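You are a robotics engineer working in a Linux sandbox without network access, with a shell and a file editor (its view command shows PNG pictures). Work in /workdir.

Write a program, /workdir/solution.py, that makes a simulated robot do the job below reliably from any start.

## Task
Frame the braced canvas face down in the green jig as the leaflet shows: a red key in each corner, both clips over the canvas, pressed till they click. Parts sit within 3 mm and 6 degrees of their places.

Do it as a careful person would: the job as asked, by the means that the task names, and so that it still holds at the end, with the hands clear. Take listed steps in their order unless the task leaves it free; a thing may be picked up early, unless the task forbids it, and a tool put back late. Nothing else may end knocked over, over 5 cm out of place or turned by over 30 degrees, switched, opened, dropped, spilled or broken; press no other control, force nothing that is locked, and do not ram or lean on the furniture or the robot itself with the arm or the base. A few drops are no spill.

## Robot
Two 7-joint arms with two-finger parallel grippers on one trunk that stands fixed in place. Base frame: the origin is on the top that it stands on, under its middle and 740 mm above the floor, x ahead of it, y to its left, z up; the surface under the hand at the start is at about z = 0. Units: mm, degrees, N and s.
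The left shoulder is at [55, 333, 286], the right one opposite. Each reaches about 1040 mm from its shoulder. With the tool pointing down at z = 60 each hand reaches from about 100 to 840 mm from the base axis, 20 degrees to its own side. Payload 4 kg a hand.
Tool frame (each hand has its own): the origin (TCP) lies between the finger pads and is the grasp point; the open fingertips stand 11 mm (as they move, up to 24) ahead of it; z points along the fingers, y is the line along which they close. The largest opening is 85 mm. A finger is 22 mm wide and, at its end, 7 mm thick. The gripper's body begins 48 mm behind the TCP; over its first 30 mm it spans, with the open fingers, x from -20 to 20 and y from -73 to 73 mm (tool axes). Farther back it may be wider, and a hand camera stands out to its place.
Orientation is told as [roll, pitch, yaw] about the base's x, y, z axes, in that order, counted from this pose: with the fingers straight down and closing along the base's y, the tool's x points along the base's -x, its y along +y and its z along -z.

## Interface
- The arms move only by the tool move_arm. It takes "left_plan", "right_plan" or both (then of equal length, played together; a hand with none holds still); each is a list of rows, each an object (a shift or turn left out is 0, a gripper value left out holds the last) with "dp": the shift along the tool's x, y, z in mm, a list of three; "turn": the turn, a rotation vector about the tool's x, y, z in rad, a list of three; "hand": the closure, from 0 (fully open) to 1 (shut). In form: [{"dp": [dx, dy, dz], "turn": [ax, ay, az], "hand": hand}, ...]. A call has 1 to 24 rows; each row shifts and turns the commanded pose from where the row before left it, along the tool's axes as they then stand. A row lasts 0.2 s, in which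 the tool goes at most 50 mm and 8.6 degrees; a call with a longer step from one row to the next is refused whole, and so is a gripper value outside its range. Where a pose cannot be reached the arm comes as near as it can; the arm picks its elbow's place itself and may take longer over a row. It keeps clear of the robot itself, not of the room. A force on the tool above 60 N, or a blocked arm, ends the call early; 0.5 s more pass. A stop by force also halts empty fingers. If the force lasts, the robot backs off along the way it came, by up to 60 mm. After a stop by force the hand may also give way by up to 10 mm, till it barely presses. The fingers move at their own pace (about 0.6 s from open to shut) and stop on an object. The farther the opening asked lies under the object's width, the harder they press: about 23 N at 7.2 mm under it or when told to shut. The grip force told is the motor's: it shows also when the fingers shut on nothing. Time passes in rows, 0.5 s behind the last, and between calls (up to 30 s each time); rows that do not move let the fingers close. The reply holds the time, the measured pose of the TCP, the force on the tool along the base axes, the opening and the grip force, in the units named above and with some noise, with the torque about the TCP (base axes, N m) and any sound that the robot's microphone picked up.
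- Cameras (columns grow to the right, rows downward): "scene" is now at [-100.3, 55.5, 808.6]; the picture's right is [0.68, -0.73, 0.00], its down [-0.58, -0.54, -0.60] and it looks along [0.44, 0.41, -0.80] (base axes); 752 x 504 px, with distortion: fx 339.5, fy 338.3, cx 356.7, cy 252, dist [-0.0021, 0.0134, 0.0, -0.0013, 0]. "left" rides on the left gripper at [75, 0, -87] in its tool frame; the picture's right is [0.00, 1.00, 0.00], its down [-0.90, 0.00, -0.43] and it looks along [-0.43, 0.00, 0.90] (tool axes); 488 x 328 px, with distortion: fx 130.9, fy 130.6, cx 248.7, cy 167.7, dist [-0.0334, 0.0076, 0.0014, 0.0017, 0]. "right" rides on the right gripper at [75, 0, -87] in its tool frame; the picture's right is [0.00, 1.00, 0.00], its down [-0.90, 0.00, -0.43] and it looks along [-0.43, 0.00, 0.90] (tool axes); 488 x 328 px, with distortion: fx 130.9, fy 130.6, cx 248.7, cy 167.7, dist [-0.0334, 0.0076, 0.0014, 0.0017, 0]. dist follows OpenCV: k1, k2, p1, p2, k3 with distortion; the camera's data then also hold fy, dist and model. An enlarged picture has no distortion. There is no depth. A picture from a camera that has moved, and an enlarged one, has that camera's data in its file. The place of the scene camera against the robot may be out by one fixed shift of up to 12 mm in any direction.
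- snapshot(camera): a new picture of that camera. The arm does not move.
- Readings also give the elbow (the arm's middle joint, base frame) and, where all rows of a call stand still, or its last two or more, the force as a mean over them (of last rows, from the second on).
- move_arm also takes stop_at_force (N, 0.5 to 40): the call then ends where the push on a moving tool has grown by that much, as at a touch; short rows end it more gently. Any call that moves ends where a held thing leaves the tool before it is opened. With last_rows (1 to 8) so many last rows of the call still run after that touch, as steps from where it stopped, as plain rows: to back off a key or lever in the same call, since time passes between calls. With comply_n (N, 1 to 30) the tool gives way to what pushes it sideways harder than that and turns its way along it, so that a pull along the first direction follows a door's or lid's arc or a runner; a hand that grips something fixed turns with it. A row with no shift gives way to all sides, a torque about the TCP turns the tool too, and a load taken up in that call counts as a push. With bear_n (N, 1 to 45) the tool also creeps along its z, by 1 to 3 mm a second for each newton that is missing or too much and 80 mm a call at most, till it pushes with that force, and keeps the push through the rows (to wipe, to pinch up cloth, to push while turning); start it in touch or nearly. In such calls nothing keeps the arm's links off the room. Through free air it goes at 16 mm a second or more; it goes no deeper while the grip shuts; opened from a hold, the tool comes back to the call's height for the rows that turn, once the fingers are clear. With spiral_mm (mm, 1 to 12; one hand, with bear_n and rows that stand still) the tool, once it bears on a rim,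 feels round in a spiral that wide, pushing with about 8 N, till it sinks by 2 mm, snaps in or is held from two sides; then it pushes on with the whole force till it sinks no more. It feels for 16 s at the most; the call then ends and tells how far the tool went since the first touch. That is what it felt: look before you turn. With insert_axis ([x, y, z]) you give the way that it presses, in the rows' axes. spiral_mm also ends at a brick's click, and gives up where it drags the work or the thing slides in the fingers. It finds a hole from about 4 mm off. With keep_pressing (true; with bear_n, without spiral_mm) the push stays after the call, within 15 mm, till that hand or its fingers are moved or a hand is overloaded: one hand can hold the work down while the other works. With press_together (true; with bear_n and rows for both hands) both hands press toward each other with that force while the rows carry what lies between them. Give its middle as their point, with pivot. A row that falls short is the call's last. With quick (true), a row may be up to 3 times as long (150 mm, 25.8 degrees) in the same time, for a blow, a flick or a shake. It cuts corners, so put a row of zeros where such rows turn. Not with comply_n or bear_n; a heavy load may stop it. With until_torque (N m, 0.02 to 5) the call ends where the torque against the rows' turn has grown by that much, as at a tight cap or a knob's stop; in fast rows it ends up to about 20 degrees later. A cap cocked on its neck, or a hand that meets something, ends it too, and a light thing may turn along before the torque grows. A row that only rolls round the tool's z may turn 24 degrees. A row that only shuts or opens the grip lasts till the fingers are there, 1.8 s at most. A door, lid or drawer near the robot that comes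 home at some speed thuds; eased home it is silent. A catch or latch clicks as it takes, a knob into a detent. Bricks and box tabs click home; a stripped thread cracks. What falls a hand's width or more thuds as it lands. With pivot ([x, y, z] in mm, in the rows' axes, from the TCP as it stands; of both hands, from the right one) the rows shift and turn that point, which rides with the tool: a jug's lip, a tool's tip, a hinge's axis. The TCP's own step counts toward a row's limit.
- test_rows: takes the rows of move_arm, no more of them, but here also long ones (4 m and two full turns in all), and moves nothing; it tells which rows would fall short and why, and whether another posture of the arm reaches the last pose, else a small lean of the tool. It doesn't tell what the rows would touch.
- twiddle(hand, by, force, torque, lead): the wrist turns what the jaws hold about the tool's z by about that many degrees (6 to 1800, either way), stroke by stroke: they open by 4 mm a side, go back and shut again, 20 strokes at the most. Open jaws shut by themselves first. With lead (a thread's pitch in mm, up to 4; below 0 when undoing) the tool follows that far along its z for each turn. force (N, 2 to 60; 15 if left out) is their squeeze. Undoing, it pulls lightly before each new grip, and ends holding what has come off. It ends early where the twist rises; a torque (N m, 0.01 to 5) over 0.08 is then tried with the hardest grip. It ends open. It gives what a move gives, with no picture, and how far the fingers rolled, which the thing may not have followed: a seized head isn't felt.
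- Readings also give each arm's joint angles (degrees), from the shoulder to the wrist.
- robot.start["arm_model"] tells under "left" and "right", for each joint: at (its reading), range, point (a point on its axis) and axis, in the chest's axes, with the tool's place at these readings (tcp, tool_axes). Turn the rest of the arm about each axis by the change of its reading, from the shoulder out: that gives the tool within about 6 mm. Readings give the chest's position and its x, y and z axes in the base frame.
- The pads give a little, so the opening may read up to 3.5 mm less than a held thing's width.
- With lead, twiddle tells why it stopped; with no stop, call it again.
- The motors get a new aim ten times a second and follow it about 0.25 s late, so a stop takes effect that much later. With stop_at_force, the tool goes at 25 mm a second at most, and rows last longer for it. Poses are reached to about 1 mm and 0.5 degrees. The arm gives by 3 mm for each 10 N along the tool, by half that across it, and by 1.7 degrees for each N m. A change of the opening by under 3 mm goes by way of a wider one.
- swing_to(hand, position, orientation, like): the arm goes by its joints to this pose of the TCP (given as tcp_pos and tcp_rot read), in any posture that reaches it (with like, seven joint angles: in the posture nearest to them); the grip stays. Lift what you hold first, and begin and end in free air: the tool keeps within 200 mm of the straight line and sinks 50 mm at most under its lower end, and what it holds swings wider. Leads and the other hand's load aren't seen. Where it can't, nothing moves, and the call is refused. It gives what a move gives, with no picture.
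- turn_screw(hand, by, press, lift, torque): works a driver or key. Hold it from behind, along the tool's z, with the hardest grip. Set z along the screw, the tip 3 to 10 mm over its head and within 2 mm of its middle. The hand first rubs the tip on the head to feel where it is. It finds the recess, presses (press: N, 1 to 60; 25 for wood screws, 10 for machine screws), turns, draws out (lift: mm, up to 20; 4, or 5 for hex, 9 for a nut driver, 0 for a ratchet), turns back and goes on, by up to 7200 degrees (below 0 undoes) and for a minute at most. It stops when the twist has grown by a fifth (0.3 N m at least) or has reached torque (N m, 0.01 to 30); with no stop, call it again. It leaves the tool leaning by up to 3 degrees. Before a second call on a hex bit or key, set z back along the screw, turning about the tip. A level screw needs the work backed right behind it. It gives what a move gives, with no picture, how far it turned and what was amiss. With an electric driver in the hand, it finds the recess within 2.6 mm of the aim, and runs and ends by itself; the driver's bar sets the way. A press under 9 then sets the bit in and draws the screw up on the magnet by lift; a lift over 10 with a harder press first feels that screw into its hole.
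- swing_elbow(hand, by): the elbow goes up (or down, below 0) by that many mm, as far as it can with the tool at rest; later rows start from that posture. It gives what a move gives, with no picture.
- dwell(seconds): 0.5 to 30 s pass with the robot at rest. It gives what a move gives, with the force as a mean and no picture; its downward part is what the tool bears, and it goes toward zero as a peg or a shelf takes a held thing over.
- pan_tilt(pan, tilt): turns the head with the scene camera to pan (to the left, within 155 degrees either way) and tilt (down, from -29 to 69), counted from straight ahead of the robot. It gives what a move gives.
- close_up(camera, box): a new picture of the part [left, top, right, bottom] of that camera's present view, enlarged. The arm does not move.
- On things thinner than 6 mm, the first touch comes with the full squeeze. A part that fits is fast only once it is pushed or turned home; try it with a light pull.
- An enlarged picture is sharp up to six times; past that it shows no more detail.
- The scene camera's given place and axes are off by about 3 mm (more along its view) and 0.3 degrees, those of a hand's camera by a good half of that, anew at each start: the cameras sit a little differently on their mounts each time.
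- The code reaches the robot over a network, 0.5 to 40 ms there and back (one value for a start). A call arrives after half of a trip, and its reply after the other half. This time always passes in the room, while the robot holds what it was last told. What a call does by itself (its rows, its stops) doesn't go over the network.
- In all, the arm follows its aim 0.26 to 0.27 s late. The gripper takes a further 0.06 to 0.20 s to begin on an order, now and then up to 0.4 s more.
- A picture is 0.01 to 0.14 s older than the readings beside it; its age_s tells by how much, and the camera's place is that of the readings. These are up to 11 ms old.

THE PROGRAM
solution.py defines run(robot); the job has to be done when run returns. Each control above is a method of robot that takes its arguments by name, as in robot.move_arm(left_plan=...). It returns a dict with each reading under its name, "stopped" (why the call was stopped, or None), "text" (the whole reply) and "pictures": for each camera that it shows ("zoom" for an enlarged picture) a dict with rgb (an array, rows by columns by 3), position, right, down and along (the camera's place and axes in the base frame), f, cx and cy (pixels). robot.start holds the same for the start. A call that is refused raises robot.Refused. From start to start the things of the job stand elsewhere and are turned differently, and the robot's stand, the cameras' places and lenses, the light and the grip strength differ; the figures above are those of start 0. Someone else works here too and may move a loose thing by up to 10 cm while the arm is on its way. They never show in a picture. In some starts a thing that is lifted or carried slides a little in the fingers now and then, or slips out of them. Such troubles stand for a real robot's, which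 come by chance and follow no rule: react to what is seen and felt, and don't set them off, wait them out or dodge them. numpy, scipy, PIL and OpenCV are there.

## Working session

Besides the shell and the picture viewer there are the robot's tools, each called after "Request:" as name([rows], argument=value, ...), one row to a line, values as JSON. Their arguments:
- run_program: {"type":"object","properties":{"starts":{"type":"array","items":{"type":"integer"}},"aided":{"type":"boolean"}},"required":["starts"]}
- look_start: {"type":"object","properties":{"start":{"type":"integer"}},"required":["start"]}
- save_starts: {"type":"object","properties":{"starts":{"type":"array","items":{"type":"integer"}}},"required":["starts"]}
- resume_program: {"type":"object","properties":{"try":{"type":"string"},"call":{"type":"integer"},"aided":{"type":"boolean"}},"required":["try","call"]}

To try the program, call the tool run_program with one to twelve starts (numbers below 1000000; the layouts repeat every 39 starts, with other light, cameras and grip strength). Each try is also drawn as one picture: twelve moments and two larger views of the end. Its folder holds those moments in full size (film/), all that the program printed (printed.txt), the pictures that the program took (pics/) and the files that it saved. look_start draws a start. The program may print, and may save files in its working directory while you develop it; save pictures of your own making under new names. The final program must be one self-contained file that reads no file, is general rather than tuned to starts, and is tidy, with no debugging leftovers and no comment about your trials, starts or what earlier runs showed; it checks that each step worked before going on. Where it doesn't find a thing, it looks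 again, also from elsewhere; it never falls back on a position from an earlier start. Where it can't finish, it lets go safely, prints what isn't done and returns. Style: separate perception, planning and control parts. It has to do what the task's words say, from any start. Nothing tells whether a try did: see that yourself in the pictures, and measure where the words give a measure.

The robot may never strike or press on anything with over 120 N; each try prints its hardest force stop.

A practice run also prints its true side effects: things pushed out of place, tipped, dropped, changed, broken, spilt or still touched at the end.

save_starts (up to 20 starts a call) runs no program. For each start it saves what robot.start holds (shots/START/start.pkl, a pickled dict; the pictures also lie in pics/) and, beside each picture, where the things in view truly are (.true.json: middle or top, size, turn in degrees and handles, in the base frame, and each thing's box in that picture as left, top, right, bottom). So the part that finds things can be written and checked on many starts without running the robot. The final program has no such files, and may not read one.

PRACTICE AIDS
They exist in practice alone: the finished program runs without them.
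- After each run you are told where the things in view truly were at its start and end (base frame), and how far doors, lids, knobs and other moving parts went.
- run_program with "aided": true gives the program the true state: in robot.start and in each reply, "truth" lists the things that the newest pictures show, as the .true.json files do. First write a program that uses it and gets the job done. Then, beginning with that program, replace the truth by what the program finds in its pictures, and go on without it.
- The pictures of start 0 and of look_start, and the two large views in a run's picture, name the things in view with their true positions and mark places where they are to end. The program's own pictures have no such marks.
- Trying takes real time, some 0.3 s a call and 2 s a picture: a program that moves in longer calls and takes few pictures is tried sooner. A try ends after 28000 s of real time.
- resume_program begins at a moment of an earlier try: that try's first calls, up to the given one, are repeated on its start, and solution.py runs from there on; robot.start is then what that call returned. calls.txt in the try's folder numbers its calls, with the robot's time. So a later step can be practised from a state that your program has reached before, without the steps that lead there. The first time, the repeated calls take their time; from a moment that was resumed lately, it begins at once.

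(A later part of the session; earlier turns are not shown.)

View /workdir/view/a.png

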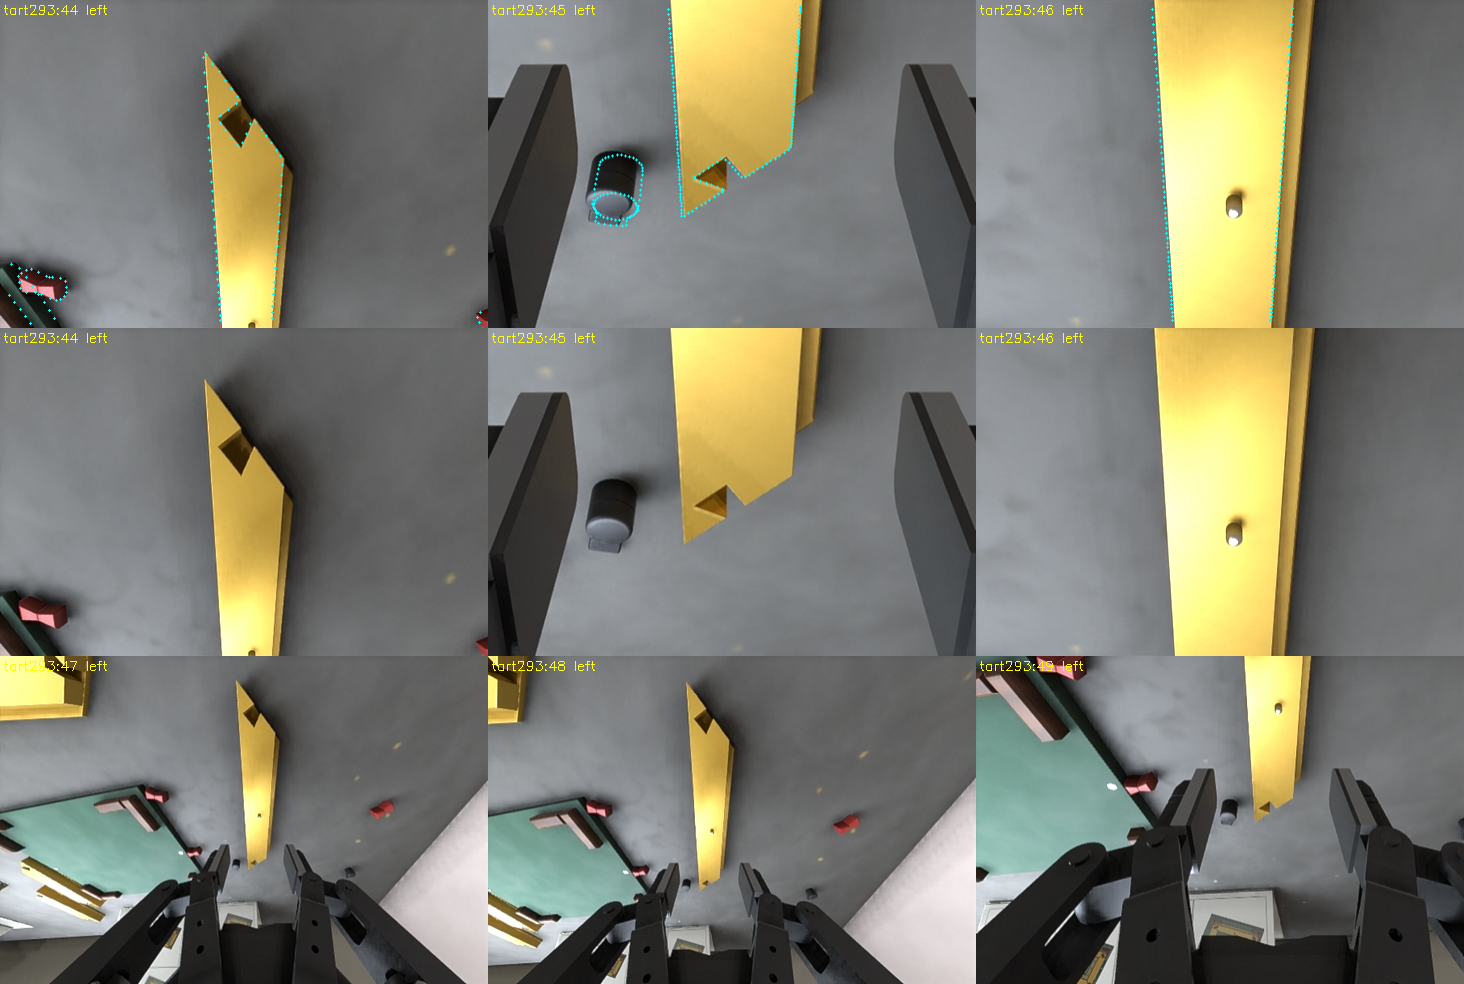

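```bash
cd /workdir; sed -n 150,555p src/60_planning.py
```

```text
            branch = own[norm(np.array([way[-1] for way in own]) - target).argmin()]
            step = branch[-1] + random.uniform(0.1, 0.8) * unit(target - branch[-1])
            if self.is_free(step) and self.passable(branch[-1], step, False):
                own.append(branch + [step])
                back = other[norm(np.array([way[-1] for way in other]) - step).argmin()]
                if self.passable(step, back[-1], False):
                    way = own[-1] + back[::-1]
                    return self.shortened(way[::-1] if turn % 2 else way)
        return None

    def shortened(self, way):
        """Those postures after the first of a free way that cannot be skipped."""
        if len(way) == 1:
            return []
        last = max(i for i in range(1, len(way)) if i == 1 or self.passable(way[0], way[i], False))
        return [way[last]] + self.shortened(way[last:])


def travel(starts, ends):
    """The cost of going from each of some postures to each of some others."""
    return 0.4 * cdist(np.atleast_2d(starts), np.atleast_2d(ends), "chebyshev")


def resting_posture(world, chain, other_chain):
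    """Upright, with the hand high up and turned away from the other arm as far as the walls allow."""
    outward = -np.sign(chain.shoulder[1])
    postures = np.array([(outward * swing, -8, 0, 62, 0, 100, 0) for swing in (40, 25, 10, -5, -20, -35, -50)]) * DEG
    room = Space(world, chain, other_chain.column()).clearance(postures)
    return postures[np.argmax(np.minimum(room, 30))]


# ======================================================================================
# Planning, part 3: grasps, transfers and places to look from
# ======================================================================================

@dataclass
class Grip:
    """How a shape is taken."""
    lows: list          # (height of the fingertips over the part's underside, cost)
    top: float          # up to where the pads touch it
    ways: list          # (turn of the hand against the part in degrees, width between the pads, cost)
    offsets: list       # (along the pads, cost)
    tilt: float = 0.0   # of the hand toward the part's +y, in degrees; the other measures are tilted with it
    aside: float = 0.0  # of the hand along that y
    roll: float = 0.0   # how far a toppled moulding is then turned toward its -y side, in degrees


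def either_way(*offsets):
    return [(0, 0)] + [(sign * offset, cost) for offset, cost in offsets for sign in (-1, 1)]


def across(width, cost=0.0):
    return [(yaw, width, cost) for yaw in (0, 180)]


def lengthwise(width, cost=0.0):
    return [(yaw, width, cost) for yaw in (-90, 90)]


def rolling_grip(shape, tilt, depth, roll):
    """Across, and only `depth` down the sides, so that the lower finger stays off the table when the hand turns."""
    _, y, z = apply(rigid(turn=(tilt * DEG, 0, 0)), np.vstack([solid.corners for solid in shape.solids[:2]])).T
    low = min(z[side * y > (side * y).max() - 0.5].max() for side in (-1, 1)) - depth
    return Grip([(low, 0)], z.max(), across(np.ptp(y)), ALONG_MOULDING, tilt, (y.min() + y.max()) / 2, roll)


ALONG_MOULDING = either_way((22, 0.8), (44, 2.3))
MOULDING_GRIP = Grip([(9.5, 0), (BOARD_TOP + 3, 2.75)], MOULDING_HEIGHT, across(MOULDING_WIDTH), ALONG_MOULDING)
KNOB = 2 * CLIP_RADIUS
TO_CAMERA = [(-4, 0), (2, 1)]       # offsets that keep the pads off the table when a part is turned up
RISKY = 20.0                        # the cost of a grasp that is only tried when nothing else is left
GRIPS = {
    SHAPES["long moulding"]: MOULDING_GRIP,
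    SHAPES["short moulding"]: MOULDING_GRIP,
    **{shape: rolling_grip(shape, *way) for shape, way in zip(
        ROLLED["long moulding"] + ROLLED["short moulding"],
        ((0, 11, 50), (0, 5.5, 43), (30, 6.5, 50), (24.3, 11, 70), (0, 11, 50), (15, 5.5, 61), (24.3, 11, 70)))},
    SHAPES["canvas"]: Grip([(5, 0)], CANVAS_HEIGHT, lengthwise(BRACE_WIDTH), either_way((15, 0.5))),
    SHAPES["key"]: Grip([(4.8, 0), (10, RISKY)], KEY_HEIGHT, lengthwise(2 * KEY[0]) + across(2 * KEY[1], 2.5),
                        either_way((6, 4))),
    KEY_ON_SIDE: Grip([(3, 0)], 2 * KEY[1], across(2 * KEY[0]) + lengthwise(KEY_HEIGHT, 1), TO_CAMERA),
    KEY_ON_END: Grip([(3, 0)], 2 * KEY[0], across(2 * KEY[1]) + lengthwise(KEY_HEIGHT, 1), TO_CAMERA),
    SHAPES["clip"]: Grip([(5.5, 0)], CLIP_HEIGHT, [(yaw - 90, KNOB, abs(yaw) / 120) for yaw in range(-150, 181, 30)],
                         either_way((6, 4))),
    **{shape: Grip([(3, 0), (9.5, 2)], CLIP_HEIGHT, across(KNOB), TO_CAMERA) for shape in CLIPS_ON_TOP},
    **{shape: Grip([(3, 0), (5.5, 2)], KNOB, across(KNOB) + lengthwise(CLIP_HEIGHT, 2), either_way((8.5, 0), (11, 1)))
       for shape in CLIPS_ON_SIDE}}
LEANS = (0, 12, -12, 24, -24, 36, -36, 48, 60)      # above 0 the camera is on the upper side
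RIGHTING = 72 * DEG     # how far a toppled key or clip is turned; it falls the rest of the way
SWEEP = 45.0            # how far the opening hand draws a rolled moulding on, so that it trips over
TURNING_HEIGHT = 14.0   # how far over the table such turns end
FINGER_MARGIN = 2.5
COLUMN_LIMITS = (59.5, 54.0)    # how near the robot lets the pads, and the rest of a gripper, come to a column's axis
RELEASE_PLAY = 8.0      # how much wider than the part the fingers open to let go of it


@dataclass(eq=False)
class Grasp:
    tool: np.ndarray    # the tool's pose in the part's frame
    width: float        # of the part between the pads; 0 if the closed fingers only press on it
    opening: float      # on the way down
    cost: float


@dataclass(eq=False)
class Goal:
    pose: np.ndarray
    place: int = None   # None for a free spot on the table


@dataclass
class Transfer:
    cost: float
    side: str
    part: Part
    grasp: Grasp
    posture: np.ndarray     # hovering over the part
    goal: Goal


def pads_over(turned, opening, low, top):
    """The tool pose whose pads reach down to `low`, with what they cover below `top` about the z axis."""
    x, z = np.meshgrid(np.linspace(-PAD_HALF_WIDTH, PAD_HALF_WIDTH, 23), fingertip(opening) - np.arange(PAD_LENGTH))
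    pad = apply(turned, np.c_[x.ravel(), np.zeros(x.size), z.ravel()])
    rise = low - pad[:, 2].min()
    x, y, _ = pad[pad[:, 2] + rise <= top].mean(0)
    return shifted(turned, (-x, -y, rise))


def leaning(yaw, lean):
    """The hand, turned about the vertical and leaning about its closing line, in degrees."""
    return flat(0, 0, 0, yaw * DEG) @ TOOL_DOWN @ rigid(turn=(0, lean * DEG, 0))


@lru_cache(maxsize=None)
def grasps(shape):
    """All grasps of a shape, the best first."""
    grip, found = GRIPS[shape], []
    for (yaw, width, way_cost), (offset, offset_cost), (low, low_cost), lean in itertools.product(
            grip.ways, grip.offsets, grip.lows, LEANS):
        tool = shifted(pads_over(leaning(yaw, lean), width, low, grip.top), offset * flat(0, 0, 0, yaw * DEG)[:3, 0])
        tool = rigid(turn=(-grip.tilt * DEG, 0, 0)) @ shifted(tool, (0, grip.aside, 0))
        cost = way_cost + offset_cost + low_cost + (abs(lean) / 15) ** 1.5
        found += [Grasp(tool, width, width + 18, cost), Grasp(tool, width, width + 9, cost + 0.5)]
    return sorted(found, key=lambda grasp: grasp.cost)


@lru_cache(maxsize=None)
def touches(shape):
    """Ways to set the closed fingers on top of a shape, a little above it; beside the pin, if it has one."""
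    height = max(solid.corners[:, 2].max() for solid in shape.solids[:2]) + FINGER_MARGIN + 0.5
    spots = (-25, 25) if shape is SHAPES["long moulding"] else (0,)
    found = []
    for x, yaw, lean, aside in itertools.product(spots, range(0, 360, 15), LEANS, (0, -4, 4)):
        tool = shifted(pads_over(leaning(yaw, lean), 0, height, height + 0.5), (x, 0, 0)) @ flat(0, aside)
        found.append(Grasp(tool, 0, 0, abs(lean) / 12 + abs(aside) / 2))
    return sorted(found, key=lambda grasp: grasp.cost)


@lru_cache(maxsize=None)
def footprint(shape):
    """Points over the table that a part takes up with the fingers, and with the hand if that is to roll it over."""
    corners = shape.corners_at(np.eye(4))
    bodies = [Solid(corners), Solid(prism(circle(grasps(shape)[0].opening / 2 + 12, corners=8), 0, 1))]
    if GRIPS[shape].roll:
        bodies += [Solid(np.vstack([corners, corners - (0, SWEEP + 15, 0)])),
                   Solid(prism(rectangle(-60, 60, -190, 0), 0, 1))]
    points = np.vstack([body.points(6) for body in bodies]) * (1, 1, 0)
    return points[np.unique(np.round(points / 12), axis=0, return_index=True)[1]]


def is_on_edge(part, pose):
    """Whether this is the pose in which a toppled moulding is held to be tripped over."""
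    return part.rolled and pose[2, 1] > 0.6


def sweep_from(pose):
    """The level shift that trips it over."""
    return -SWEEP * levelled(pose, 0)[:3, 1]


@lru_cache(maxsize=None)
def gripper_skin(opening):
    return np.vstack([solid.points(5) for solid in gripper_solids(opening)])


def finger_room(tool, opening, bodies, height=40.0):
    """The least distance from the gripper, up to a height over the TCP, to the bodies."""
    points = apply(tool, gripper_skin(opening))
    points = points[points[:, 2] < tool[2, 3] + height]
    return min([body.distance(points).min(initial=np.inf) for body in bodies], default=np.inf)


def held_pose(part, grasp, tool):
    """A part's pose in the tool frame once the pads have squared it up and centred it."""
    x, _, z = apply(inverse(tool), place_of(part.pose))
    pose = inverse(grasp.tool)
    pose[[0, 2], 3] = x, z
    return pose


def lift_from(pose):
    return max(HOVER - pose[2, 3], 45.0)


class Planner:
    """Chooses what an arm is to do. While one arm works, the other is at rest."""

    def __init__(self, world, chains):
        self.world, self.chains = world, chains
        self.random = np.random.default_rng(0)

    def other_chain(self, side):
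        return next(chain for name, chain in self.chains.items() if name != side)

    def rest(self, side):
        return resting_posture(self.world, self.chains[side], self.other_chain(side))

    def space(self, side):
        other = self.other_chain(side)
        return Space(self.world, self.chains[side], other.body(resting_posture(self.world, other, self.chains[side])))

    def targets(self, part):
        """Where a part is wanted: in an open place or, if it is toppled, where it can be set up again."""
        turns = part.shape.like_turns
        if not part.toppled:
            return [Goal(self.world.seat(part.kind, place) @ turn, place)
                    for place in self.world.open_places(part.kind) for turn in turns]
        tilt = rigid(turn=(GRIPS[part.shape].roll * DEG, 0, 0) if part.rolled else (0, -RIGHTING, 0))
        tilt = shifted(tilt, (TURNING_HEIGHT - part.shape.corners_at(tilt)[:, 2].min()) * UP)
        if part.rolled:
            return [Goal(spot @ tilt) for spot in self.handiest(self.free_spots(part, 5), np.s_[:60:3])]
        spots = np.array([flat(x, y) for x, y in np.unique(self.free_spots(part, 45)[:, :2, 3], axis=0)])
        return [Goal(spot @ flat(0, 0, 0, yaw * DEG) @ tilt @ turn)
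                for spot in self.handiest(spots, np.s_[:6:5]) for yaw in range(0, 360, 45) for turn in turns]

    def handiest(self, poses, ranks):
        """For each arm, the poses of these ranks when sorted by how easy they are to work at."""
        places = poses.reshape(-1, 4, 4)[:, :2, 3]
        costs = [np.abs(norm(places - chain.shoulder[:2]) - 560) + 0.3 * norm(places - self.world.jig[:2, 3])
                 for chain in self.chains.values()]
        return [poses[i] for cost in costs for i in np.argsort(cost)[ranks]]

    def fingers_fit(self, part, pose, tool, opening):
        """Whether the open fingers would have room around the part, if it lay at the pose."""
        point = place_of(pose @ tool)
        bodies = self.world.things(part, point, 110) + part.shape.solids_at(pose) + [TABLE]
        return finger_room(pose @ tool, opening, bodies) > FINGER_MARGIN and all(
            self.is_clear(shifted(pose @ tool, lift * UP), opening) for lift in (0, lift_from(pose)))

    def is_clear(self, tool, opening):
        """Whether the gripper keeps off the leaflet and the robot's fixed parts."""
        near = [body for body in self.world.fixtures() if body.distance(place_of(tool)) < 130]
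        skin, axes = gripper_skin(opening), [chain.shoulder[:2] for chain in self.chains.values()]
        limits = np.where(skin[:, 2] > fingertip(opening) - PAD_LENGTH, *COLUMN_LIMITS)
        return (np.all(cdist(axes, apply(tool, skin)[:, :2]) > limits)
                and finger_room(tool, opening, near, np.inf) > FINGER_MARGIN)

    def stances(self, space, part, pose, tool, opening):
        onward = [sweep_from(pose) - TURNING_HEIGHT * UP] if is_on_edge(part, pose) else []
        postures, costs = space.stances(pose @ tool, lift_from(pose), onward)
        fit = len(postures) and self.fingers_fit(part, pose, tool, opening)
        return (postures, costs) if fit else (postures[:0], costs[:0])

    def deliveries(self, space, part, grasp, goals):
        """(goal, postures over it, their costs) for the goals that a part can be brought to in a grasp."""
        options = []
        for goal in goals:
            sinks = POCKET_DEPTH * (part.kind == "key" and goal.place is not None)      # further than the fingers go
            options.append((goal, *self.stances(space, part, shifted(goal.pose, sinks * UP), grasp.tool,
                                                grasp.width + RELEASE_PLAY)))
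        return [option for option in options if len(option[1])]

    def direct(self, parts, goals, starts, choices, limit=np.inf):
        """The cheapest way to take one of the parts to one of the goals, in one of the grasps to choose from.

        `starts` holds, for each arm that may do it, its posture and the cost of calling on it.
        """
        best, spaces = None, {side: self.space(side) for side in starts}
        for grasp, side in itertools.product(choices, starts) if goals else ():
            if grasp.cost > min(limit, best.grasp.cost + 1.2 if best else np.inf):
                break
            posture, first_cost = starts[side]
            picks = [(part, *self.stances(spaces[side], part, part.pose, grasp.tool, grasp.opening)) for part in parts]
            picks = [pick for pick in picks if len(pick[1])]
            puts = self.deliveries(spaces[side], picks[0][0], grasp, goals) if picks else []
            for (part, hovers, costs), (goal, overs, put_costs) in itertools.product(picks, puts):
                totals = (first_cost + grasp.cost + part.wear + costs + travel(posture, hovers)[0]
                          + (travel(hovers, overs) + put_costs).min(1))
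                if best is None or totals.min() < best.cost:
                    best = Transfer(totals.min(), side, part, grasp, hovers[totals.argmin()], goal)
        return best

    def room_for(self, part, poses, outline):
        """For each of some poses of a part at one height, the room between an outline of it and all else."""
        world = self.world
        outlines = (outline * [1, 1, 0] + 3 * UP) @ poses[:, :3, :3].transpose(0, 2, 1) + poses[:, None, :3, 3]
        things = [solid for solid in world.things(part) if solid.corners[:, 2].max() > poses[0, 2, 3] + 1]
        room = [body.distance(outlines) for body in things + world.furniture() + world.fixtures()]
        return np.min(room + [apply(inverse(world.jig), outlines)[..., 1] - world.front - 20], 0).min(1)

    def free_spots(self, part, room=12):
        """Poses on the table with room around them for the part and the fingers."""
        world = self.world
        spots = itertools.product(np.arange(world.left + 100, OWN_RIGHT - part.shape.radius, 40),
                                  np.arange(world.front + 80, world.back - 100, 40),
                                  np.arange(0, part.shape.period, np.pi / 4))
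        poses = np.array([world.jig @ flat(x, y, 0, yaw) for x, y, yaw in spots])
        for stride in (9, 1):
            poses = poses[self.room_for(part, poses, footprint(part.shape)[::stride]) > room] if len(poses) else poses
        return poses

    def drag_goals(self, part, reach, play):
        """Spots, `reach` away, to which a part can be drawn untouched, and where the fingers have `play` around it."""
        spaces, spare, found = [self.space(side) for side in self.chains], min(reach / 4, play - 8), []
        choices = [grasp for grasp in grasps(part.shape) if grasp.opening < grasp.width + 12][:80]
        for shift in at_height(circle(reach, corners=16), 0):
            way = np.array([shifted(part.pose, share * shift) for share in np.linspace(0, 1, 5 + reach // 10)])
            room = self.room_for(part, way, part.shape.skin)
            if room.min() > min(room[0], spare, 4) - 0.5 and room[-1] > spare and any(
                    len(self.stances(space, part, way[-1], grasp.tool, grasp.width + play)[0])
                    for grasp in choices for space in spaces):
                found.append((room[-1], Goal(way[-1])))
        return [goal for _, goal in sorted(found, key=lambda option: -option[0])[:4]]

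    def finishers(self, part, targets, count=4):
        """The best (grasp, side) in which a part can be brought to one of its targets."""
        spaces = {side: self.space(side) for side in self.chains}
        return list(itertools.islice(((grasp, side) for grasp, side in itertools.product(grasps(part.shape), spaces)
                                      if self.deliveries(spaces[side], part, grasp, targets)), count))

    def staging_goals(self, part, first, finishers, count=8):
        """Free spots in reach of the first arm at which the part can be taken in a finishing grasp."""
        spaces = {side: self.space(side) for side in self.chains}

        def awkwardness(pose):
            sides = {first, finishers[0][1]}
            return (max(abs(norm(pose[:2, 3] - self.chains[side].shoulder[:2]) - 460) for side in sides)
                    + 0.15 * norm(place_of(pose) - place_of(self.world.jig)))
        spots = sorted(self.free_spots(part), key=awkwardness)[:200]
        good = (Goal(pose) for pose in spots if any(
            len(self.stances(spaces[side], part, pose, grasp.tool, grasp.opening)[0]) for grasp, side in finishers))
        return list(itertools.islice(good, count))

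    def transfer(self, parts, starts):
        """What to do next with one of some like parts: take it to a target or to a handier spot, or draw it free."""
        def cheapest(options):
            return min(filter(None, options), key=lambda option: option.cost, default=None)

        def staging(choices):
            return cheapest(self.direct([part], self.staging_goals(part, side, finishers), {side: start}, choices)
                            for part, (side, start) in itertools.product(parts, starts.items()))

        def dragging(play):
            options = (cheapest(self.direct([part], self.drag_goals(part, reach, play), starts, touches(shape))
                                for part in parts) for reach in (45, 28, 80, 15, 160, 240))
            return next(filter(None, options), None)

        shape, targets = parts[0].shape, self.targets(parts[0])
        finishers = self.finishers(parts[0], targets)
        if not finishers:
            return None
        safe = [grasp for grasp in grasps(shape) if grasp.cost < RISKY]
        risky = grasps(shape)[len(safe):]
        return (self.direct(parts, targets, starts, safe, max(4.0, finishers[-1][0].cost + 0.1))
                or staging(safe)
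                or self.direct(parts, targets, starts, safe)
                or dragging(23) or dragging(10)
                or staging(risky))

    def goals_for(self, side, load):
        """Lists of goals for a held part, the most wanted first."""
        part = load.part
        targets = self.targets(part)
        if load.goal:
            yield [goal for goal in [load.goal] if load.tries or goal.place is None]
            yield targets if load.tries else []
        finishers = self.finishers(part, targets)
        yield self.staging_goals(part, side, finishers, 20) if finishers else []
        yield [Goal(pose) for pose in self.random.permutation(self.free_spots(part))[:150]]

    def delivery(self, side, load, posture):
        """Where to bring a held part, and the posture over that goal; None if there is nowhere."""
        for goals in self.goals_for(side, load):
            options = [(cost, goal, over)
                       for goal, overs, costs in self.deliveries(self.space(side), load.part, load.grasp, goals)
                       for over, cost in zip(overs, costs + travel(posture, overs)[0])]
            if options:
                return min(options, key=lambda option: option[0])[1:]
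        return None

    def lookouts(self, side, points, distance, posture):
        """(cost, posture, yaw) from which a hand's camera looks at the points, the cheapest first."""
        space, points, found = self.space(side), np.atleast_2d(points), []
        for yaw, lean in itertools.product(range(-180, 180, 30), (0, 20, -20, -35)):
            tool = leaning(yaw, lean)
            tool = shifted(tool, points.mean(0) - apply(tool @ CAMERA_MOUNT, distance * SIGHT_LINE))
            postures, costs = space.stances(tool)
            free = space.clearance(postures) > 8 if len(postures) else []
            if any(free):
                costs = costs[free] + travel(posture, postures[free])[0]
                best, eye = postures[free][costs.argmin()], place_of(tool @ CAMERA_MOUNT)
                bodies = self.world.fixtures() + [space.bodies, space.chain.body(best, with_hand=False)]
                hidden = np.any([body.hides(points + 5 * UP, eye) for body in bodies], 0).mean()
                found += [(costs.min() + abs(lean) / 30 + 8 * hidden, best, yaw * DEG)] if hidden < 0.8 else []
        return sorted(found, key=lambda lookout: lookout[0])
```

```bash
cd /workdir; wc -l src/*.py; cat src/40_recognition.py
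```

```text
   294 src/00_head.py
   223 src/10_models.py
   317 src/20_fit.py
    89 src/30_search.py
   171 src/35_world.py
   240 src/40_recognition.py
   142 src/50_kinematics.py
   555 src/60_planning.py
   155 src/70_control.py
   119 src/75_eyes.py
   350 src/77_mover.py
   357 src/80_job.py
  3012 total


# ======================================================================================
# Perception, part 4: finding the room and the parts in pictures
# ======================================================================================

GOOD_FIT = 0.5      # how well a thing's edges have to agree with the pictures
FAIR_FIT = 0.34     # and how well those of each of its details
LIKELY_FIT = 0.65   # above which a candidate is looked at before anything else
PLAIN_FIT = 0.75    # above which there is no need to try other shapes
LEDGES = (BOARD_TOP, BOARD_TOP + LIP_HEIGHT + CLOTH, BOARD_TOP + BLOCK_HEIGHT, FRAME_TOP)     # where a part may land

# The table's borders: direction from the jig, the stretch in which each is sought, and how far along it.
BORDERS = (("left", np.pi, 480, 800, (-350, 300)), ("back", np.pi / 2, 380, 600, (-580, 800)),
           ("front", -np.pi / 2, 200, 700, (-600, 600)))


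def guess_jig(view):
    """What looks most like the jig in a wide view of the head camera, its y axis pointing away from the robot."""
    (_, pose), = Chart(np.eye(4), (-100, -700), (900, 900), 4).matches(JIG, [view], 1)
    return pose if pose[:3, 1] @ place_of(pose) > 0 else pose @ flat(0, 0, 0, np.pi)


def find_jig(guess, views):
    """The jig's pose; its height tells by how much that of the camera is out."""
    fit = locate(JIG, guess, views, 10, 4 * DEG, height=12) if views else None
    return fit.pose if fit and fit.score > GOOD_FIT else None


def find_leaflet(jig, view):
    """The leaflet, which stands behind the jig."""
    fit = locate(STANDING_LEAFLET, jig @ flat(0, 190), [view], 160, 20 * DEG)
    in_sight = view.sees(apply(fit.pose, STANDING_LEAFLET.skin)).mean()
    return fit.pose if fit.score > GOOD_FIT and in_sight > 0.55 else None


def find_border(jig, views, heading, nearest, farthest, along):
    """How far from the jig, in a direction, the table ends at a wall or an edge; None if that is not in sight."""
    chart = Chart(jig @ flat(0, 0, 0, heading - np.pi / 2), (along[0], nearest), (along[1], farthest), 4)
    edges = chart.edges(views, "any", 0, 1.0)
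    seen = edges != 0
    strength = (-edges.real * seen).sum(1) / (seen.sum(1) + 20)
    return nearest + 4 * int(strength.argmax()) if strength.max() > 0.15 else None


def candidates(world, kind, views, points, fallen):
    """(shape, pose), the likeliest first, where the views suggest a part that is not known yet.

    A part that may have fallen is also sought toppled, and on top of the other things.
    """
    upright, found = SHAPES[kind], []
    cell, count, most, sag = (1.5, 100, 30, 4) if upright.small else (3, 40, 10, 14)
    layers = [(world.chart_over(points, upright.radius + 20, cell), 0.0)]
    if fallen and norm(points - place_of(world.jig)).min() < JIG.radius + upright.radius:
        layers += [(world.chart_over(JIG.corners_at(world.jig), 2 * upright.radius, cell), z) for z in LEDGES]
    for shape in LIES[kind] if fallen else [upright]:
        options = []
        for chart, z in layers:
            for score, pose in chart.matches(shape, views, count // 5 if z else count, z):
                for rest in rests(world, shape, pose, fallen) if score > (0.18 if shape.small else 0.28) else ():
                    if abs(rest[2, 3] - z) < sag and world.has_room(shape, rest) and not world.has_twin(kind, rest):
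                        options += rated(world, shape, rest, views, score)
        found += sorted(options, key=lambda option: -option[0])[:most if shape is upright else most // 2]
    return [(shape, pose) for _, shape, pose in sorted(found, key=lambda option: -option[0])]


def rated(world, shape, pose, views, score):
    """A list with (rating, shape, pose) for a match in a chart, or an empty one if it has the wrong colour."""
    if shape.small:
        fit = refine(shape, pose, views, world.things(near=place_of(pose), within=shape.radius + 40), reach=4)
        return [(evidence(fit, views), shape, fit.pose)]
    if shape.cue == "gold" and gold_share(world, shape, pose, views) < 0.3:
        return []
    return [(score - 0.08 * is_astray(shape, pose), shape, pose)]


def rests(world, shape, pose, fallen):
    """How a part that is seen at a level pose may lie: on the table or, if it may have fallen, on other things."""
    on_things = [rest for rest in ([settled(shape, pose, world.things())] if fallen else []) if rest[2, 3] > 0]
    return on_things if pose[2, 3] else [pose] + on_things


def fit_near(shape, pose, views, others, reach):
    """The best fit near a pose. A part that lies level keeps its height, whatever the camera's may be out by."""
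    tilted = pose[2, 2] < np.cos(0.5 * DEG)
    fit = locate(shape, pose, views, reach, shape.period / 2 if shape.small else reach / shape.radius, others,
                 height=0 if shape.small else 2, tilt=0.06 * tilted)
    return fit if tilted else replace(fit, pose=levelled(fit.pose, pose[2, 3]))


def suggested(shape, pose, views, others):
    """The fit of a candidate, if the views make a closer look at it worth while."""
    if shape.small:
        fit = refine(shape, pose, views, others, reach=4)
        red = shape.cue == "red" and colour_match(shape, fit.pose, views) > 0.8
        return fit if red or evidence(fit, views) > 0.38 else None
    fit = fit_near(shape, pose, views, others, 16)
    return fit if fit.score > 0.45 and min(fit.detail_scores, default=1) > 0.25 else None


def is_sound(fit):
    """Whether the pictures bear out a fit, and each of its details that is in sight."""
    return len(fit.points) > 12 and fit.score > GOOD_FIT and min(fit.detail_scores, default=1) > FAIR_FIT


def is_plain(fit):
    return fit.score > PLAIN_FIT and min(fit.detail_scores, default=0) > LIKELY_FIT


def is_telling(world, fit):
    """Whether enough of a part is in sight to tell its kind. One end of a moulding does if the others are known."""
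    if len(fit.detail_scores) >= min(len(fit.shape.details), 3):
        return True
    return fit.shape.cue == "gold" and is_plain(fit) and not all(map(world.missing, MOULDINGS))


def merit(fit):
    """A fit's score, with credit for a moulding's pockets: little else tells it from one that lies on its back."""
    if fit.shape.small:
        return fit.whole_score
    has_pockets = any(fit.shape is SHAPES[kind] for kind in MOULDINGS)
    return fit.score + 0.4 * has_pockets * np.mean(fit.detail_scores or [FAIR_FIT])


def fits_at_rest(shape, pose, views, others, reach):
    """Fits of a small part near a pose, at heights at which the things under it let it lie, or leaning on them."""
    fit = fit_near(shape, pose, views, others, reach)
    rest = settled(shape, fit.pose, others)
    distance, angle = gap_between(rest, fit.pose)
    fits = [fit] if distance < 5 else []
    if distance > 1 or angle > 3 * DEG:
        fits.append(fit_near(shape, rest, views, others, 8))
    if rest[2, 3] > 1 and fits[-1].whole_score > 0.4:
        leaning = refine(shape, fits[-1].pose, views, others, ALL_MOVES, (5, 5, 4, 0.2, 0.2, 0.1), reach=16)
        fits += [leaning] if leaning.whole_score > fits[-1].whole_score + 0.08 else []
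    return fits


def best_fit(shapes, pose, views, others, reach):
    """The best fit near the pose of a part that has one of some shapes, of which the first is the likeliest."""
    fits = []
    for shape in shapes:
        if shape.small and len(shapes) > 1:
            fits += fits_at_rest(shape, pose, views, others, reach)
        else:
            one_way = shape.small or shape is shapes[0] and shape in SHAPES.values()
            fits += [fit_near(shape, pose @ flat(0, 0, 0, yaw), views, others, reach)
                     for yaw in ((0,) if one_way else (0, np.pi))]
        if len(fits) == 1 and is_plain(fits[0]):
            break
    return max(fits, key=lambda fit: merit(fit) + 0.03 * (fit.shape is shapes[0]))


def recognise(shapes, pose, views, others=(), reach=8.0):
    """That fit, if the views bear it out."""
    fit = best_fit(shapes, pose, views, others, reach) if views else None
    return fit if fit and is_sound(fit) else None


def colours_at(points, views, others=()):
    """The colours at those of the points that are in sight."""
    return np.vstack([np.zeros((0, 3))] + [view.colours(points)[view.sees(points, 0, others)] for view in views])


def colour_match(shape, pose, views):
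    """From 0 to 1: how much of a key is red, or how much of a clip is grey and darker than what lies around it."""
    body = colours_at(apply(pose, shape.core), views) + 4
    if shape.cue == "red":
        return is_red(body).sum() / (len(body) + 1)
    ground = colours_at(apply(pose, shape.halo), views, [solid.grown(2) for solid in shape.solids_at(pose)]) + 4
    grey = body[body.max(1) < 1.55 * body.min(1)]
    return (1.06 * grey.sum(1)[:, None] < ground.sum(1)).sum() / (len(body) * len(ground) + 1)


def evidence(fit, views):
    """How much speaks for a small part. Glare may take away its colour, so plain edges make up for that."""
    return (fit.whole_score + fit.crosswise_score) / 2 + 0.25 * colour_match(fit.shape, fit.pose, views)


def is_red(colours):
    """Red, or pink with glare; not gold, brown or grey."""
    r, g, b = np.moveaxis(colours, -1, 0)
    return r - g > np.maximum(0.13 * r, 3 * (g - b))


def is_gold(colours, white):
    """Gold, or as bright with glare as the picture gets."""
    r, g, b = colours.T
    return (g - b > 0.25 * (g + b + 8)) & (r > g) | (r > 0.93 * white[0]) & (g > 0.93 * white[1])


def gold_share(world, shape, pose, views, itself=None):
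    """How much of a moulding's core looks gold, leaving out where known parts lie before or behind it."""
    line = [(x * shape.radius, y, 0) for x in np.linspace(-0.7, 0.7, 15) for y in (-5, 5)]
    core = apply(pose, shape.solids[0].corners.mean(0) + line)
    near = [part for part in world.parts if gap_between(part.pose, pose)[0] < 2.5 * shape.radius]
    known = [solid for part in near if part is not itself for solid in part.solids()]
    gold = []
    for view in views:
        seen = core[view.sees(core)]
        for solid in known if len(seen) else ():
            seen = seen[~solid.hides(2 * seen - view.eye, view.eye)]
        gold += list(is_gold(view.colours(seen), view.white)) if len(seen) else []
    return sum(gold) / (len(gold) + 2)


def shows_key(seat, views):
    """Whether there is red in both pockets of a key's place, and none about them."""
    def red_share(outline):
        red = is_red(colours_at(apply(seat, at_height(outline, KEY_HEIGHT)), views))
        return red.mean() if len(red) > len(outline) / 3 else np.nan
    wings = [red_share(circle(2, x, corners=12)) for x in (-6, 6)]
    return all(share > 0.5 for share in wings) and red_share(circle(1) * (15, 10)) < 0.12


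def is_mirage(world, fit, views, itself=None):
    """Whether a fit only borrows its looks: from other things, or from a key that sits in its place.

    The less a part is expected, the more it takes to believe in it.
    """
    shape, pose = fit.shape, fit.pose
    if shape.cue == "gold":
        as_known = itself and itself.shape is shape and is_plain(fit)
        return not as_known and gold_share(world, shape, pose, views, itself) < 0.6
    if shape.small and (fit.score + 0.25 * colour_match(shape, pose, views) < 0.6 if itself
                        else evidence(fit, views) < (0.66 if is_astray(shape, pose) else 0.57)):
        return True
    return shape.cue == "red" and any(norm(key.pose[:2, 3] - pose[:2, 3]) < 14 and shows_key(key.pose, views)
                                      for key in world.fitted("key"))


def fit_in_hand(load, tool, views):
    """Where a held part is; it may have slid down between the pads, and a clip may have rolled on its knob."""
    shape, pose = load.part.shape, tool @ load.in_tool
    rolls = shape is SHAPES["clip"]
    twists = np.vstack([in_axes(tool, ALL_MOVES[:5]), in_axes(pose if rolls else tool, ALL_MOVES[5:])])
    slack = (0.7, 0.4, 1.0, 0.01, 0.01, 0.3 if rolls else 0.01)
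    fits = [refine(shape, shifted(pose, -slide * UP) @ flat(0, 0, 0, roll * DEG), views, (), twists, slack, reach=9)
            for slide in (0, 5, 8, 11) for roll in ((0, -5, 5, -10, 10, -15, 15, -21, 21) if rolls else (0,))]
    return max(fits, key=lambda fit: fit.score + 0.07 * (fit is fits[0]))
```

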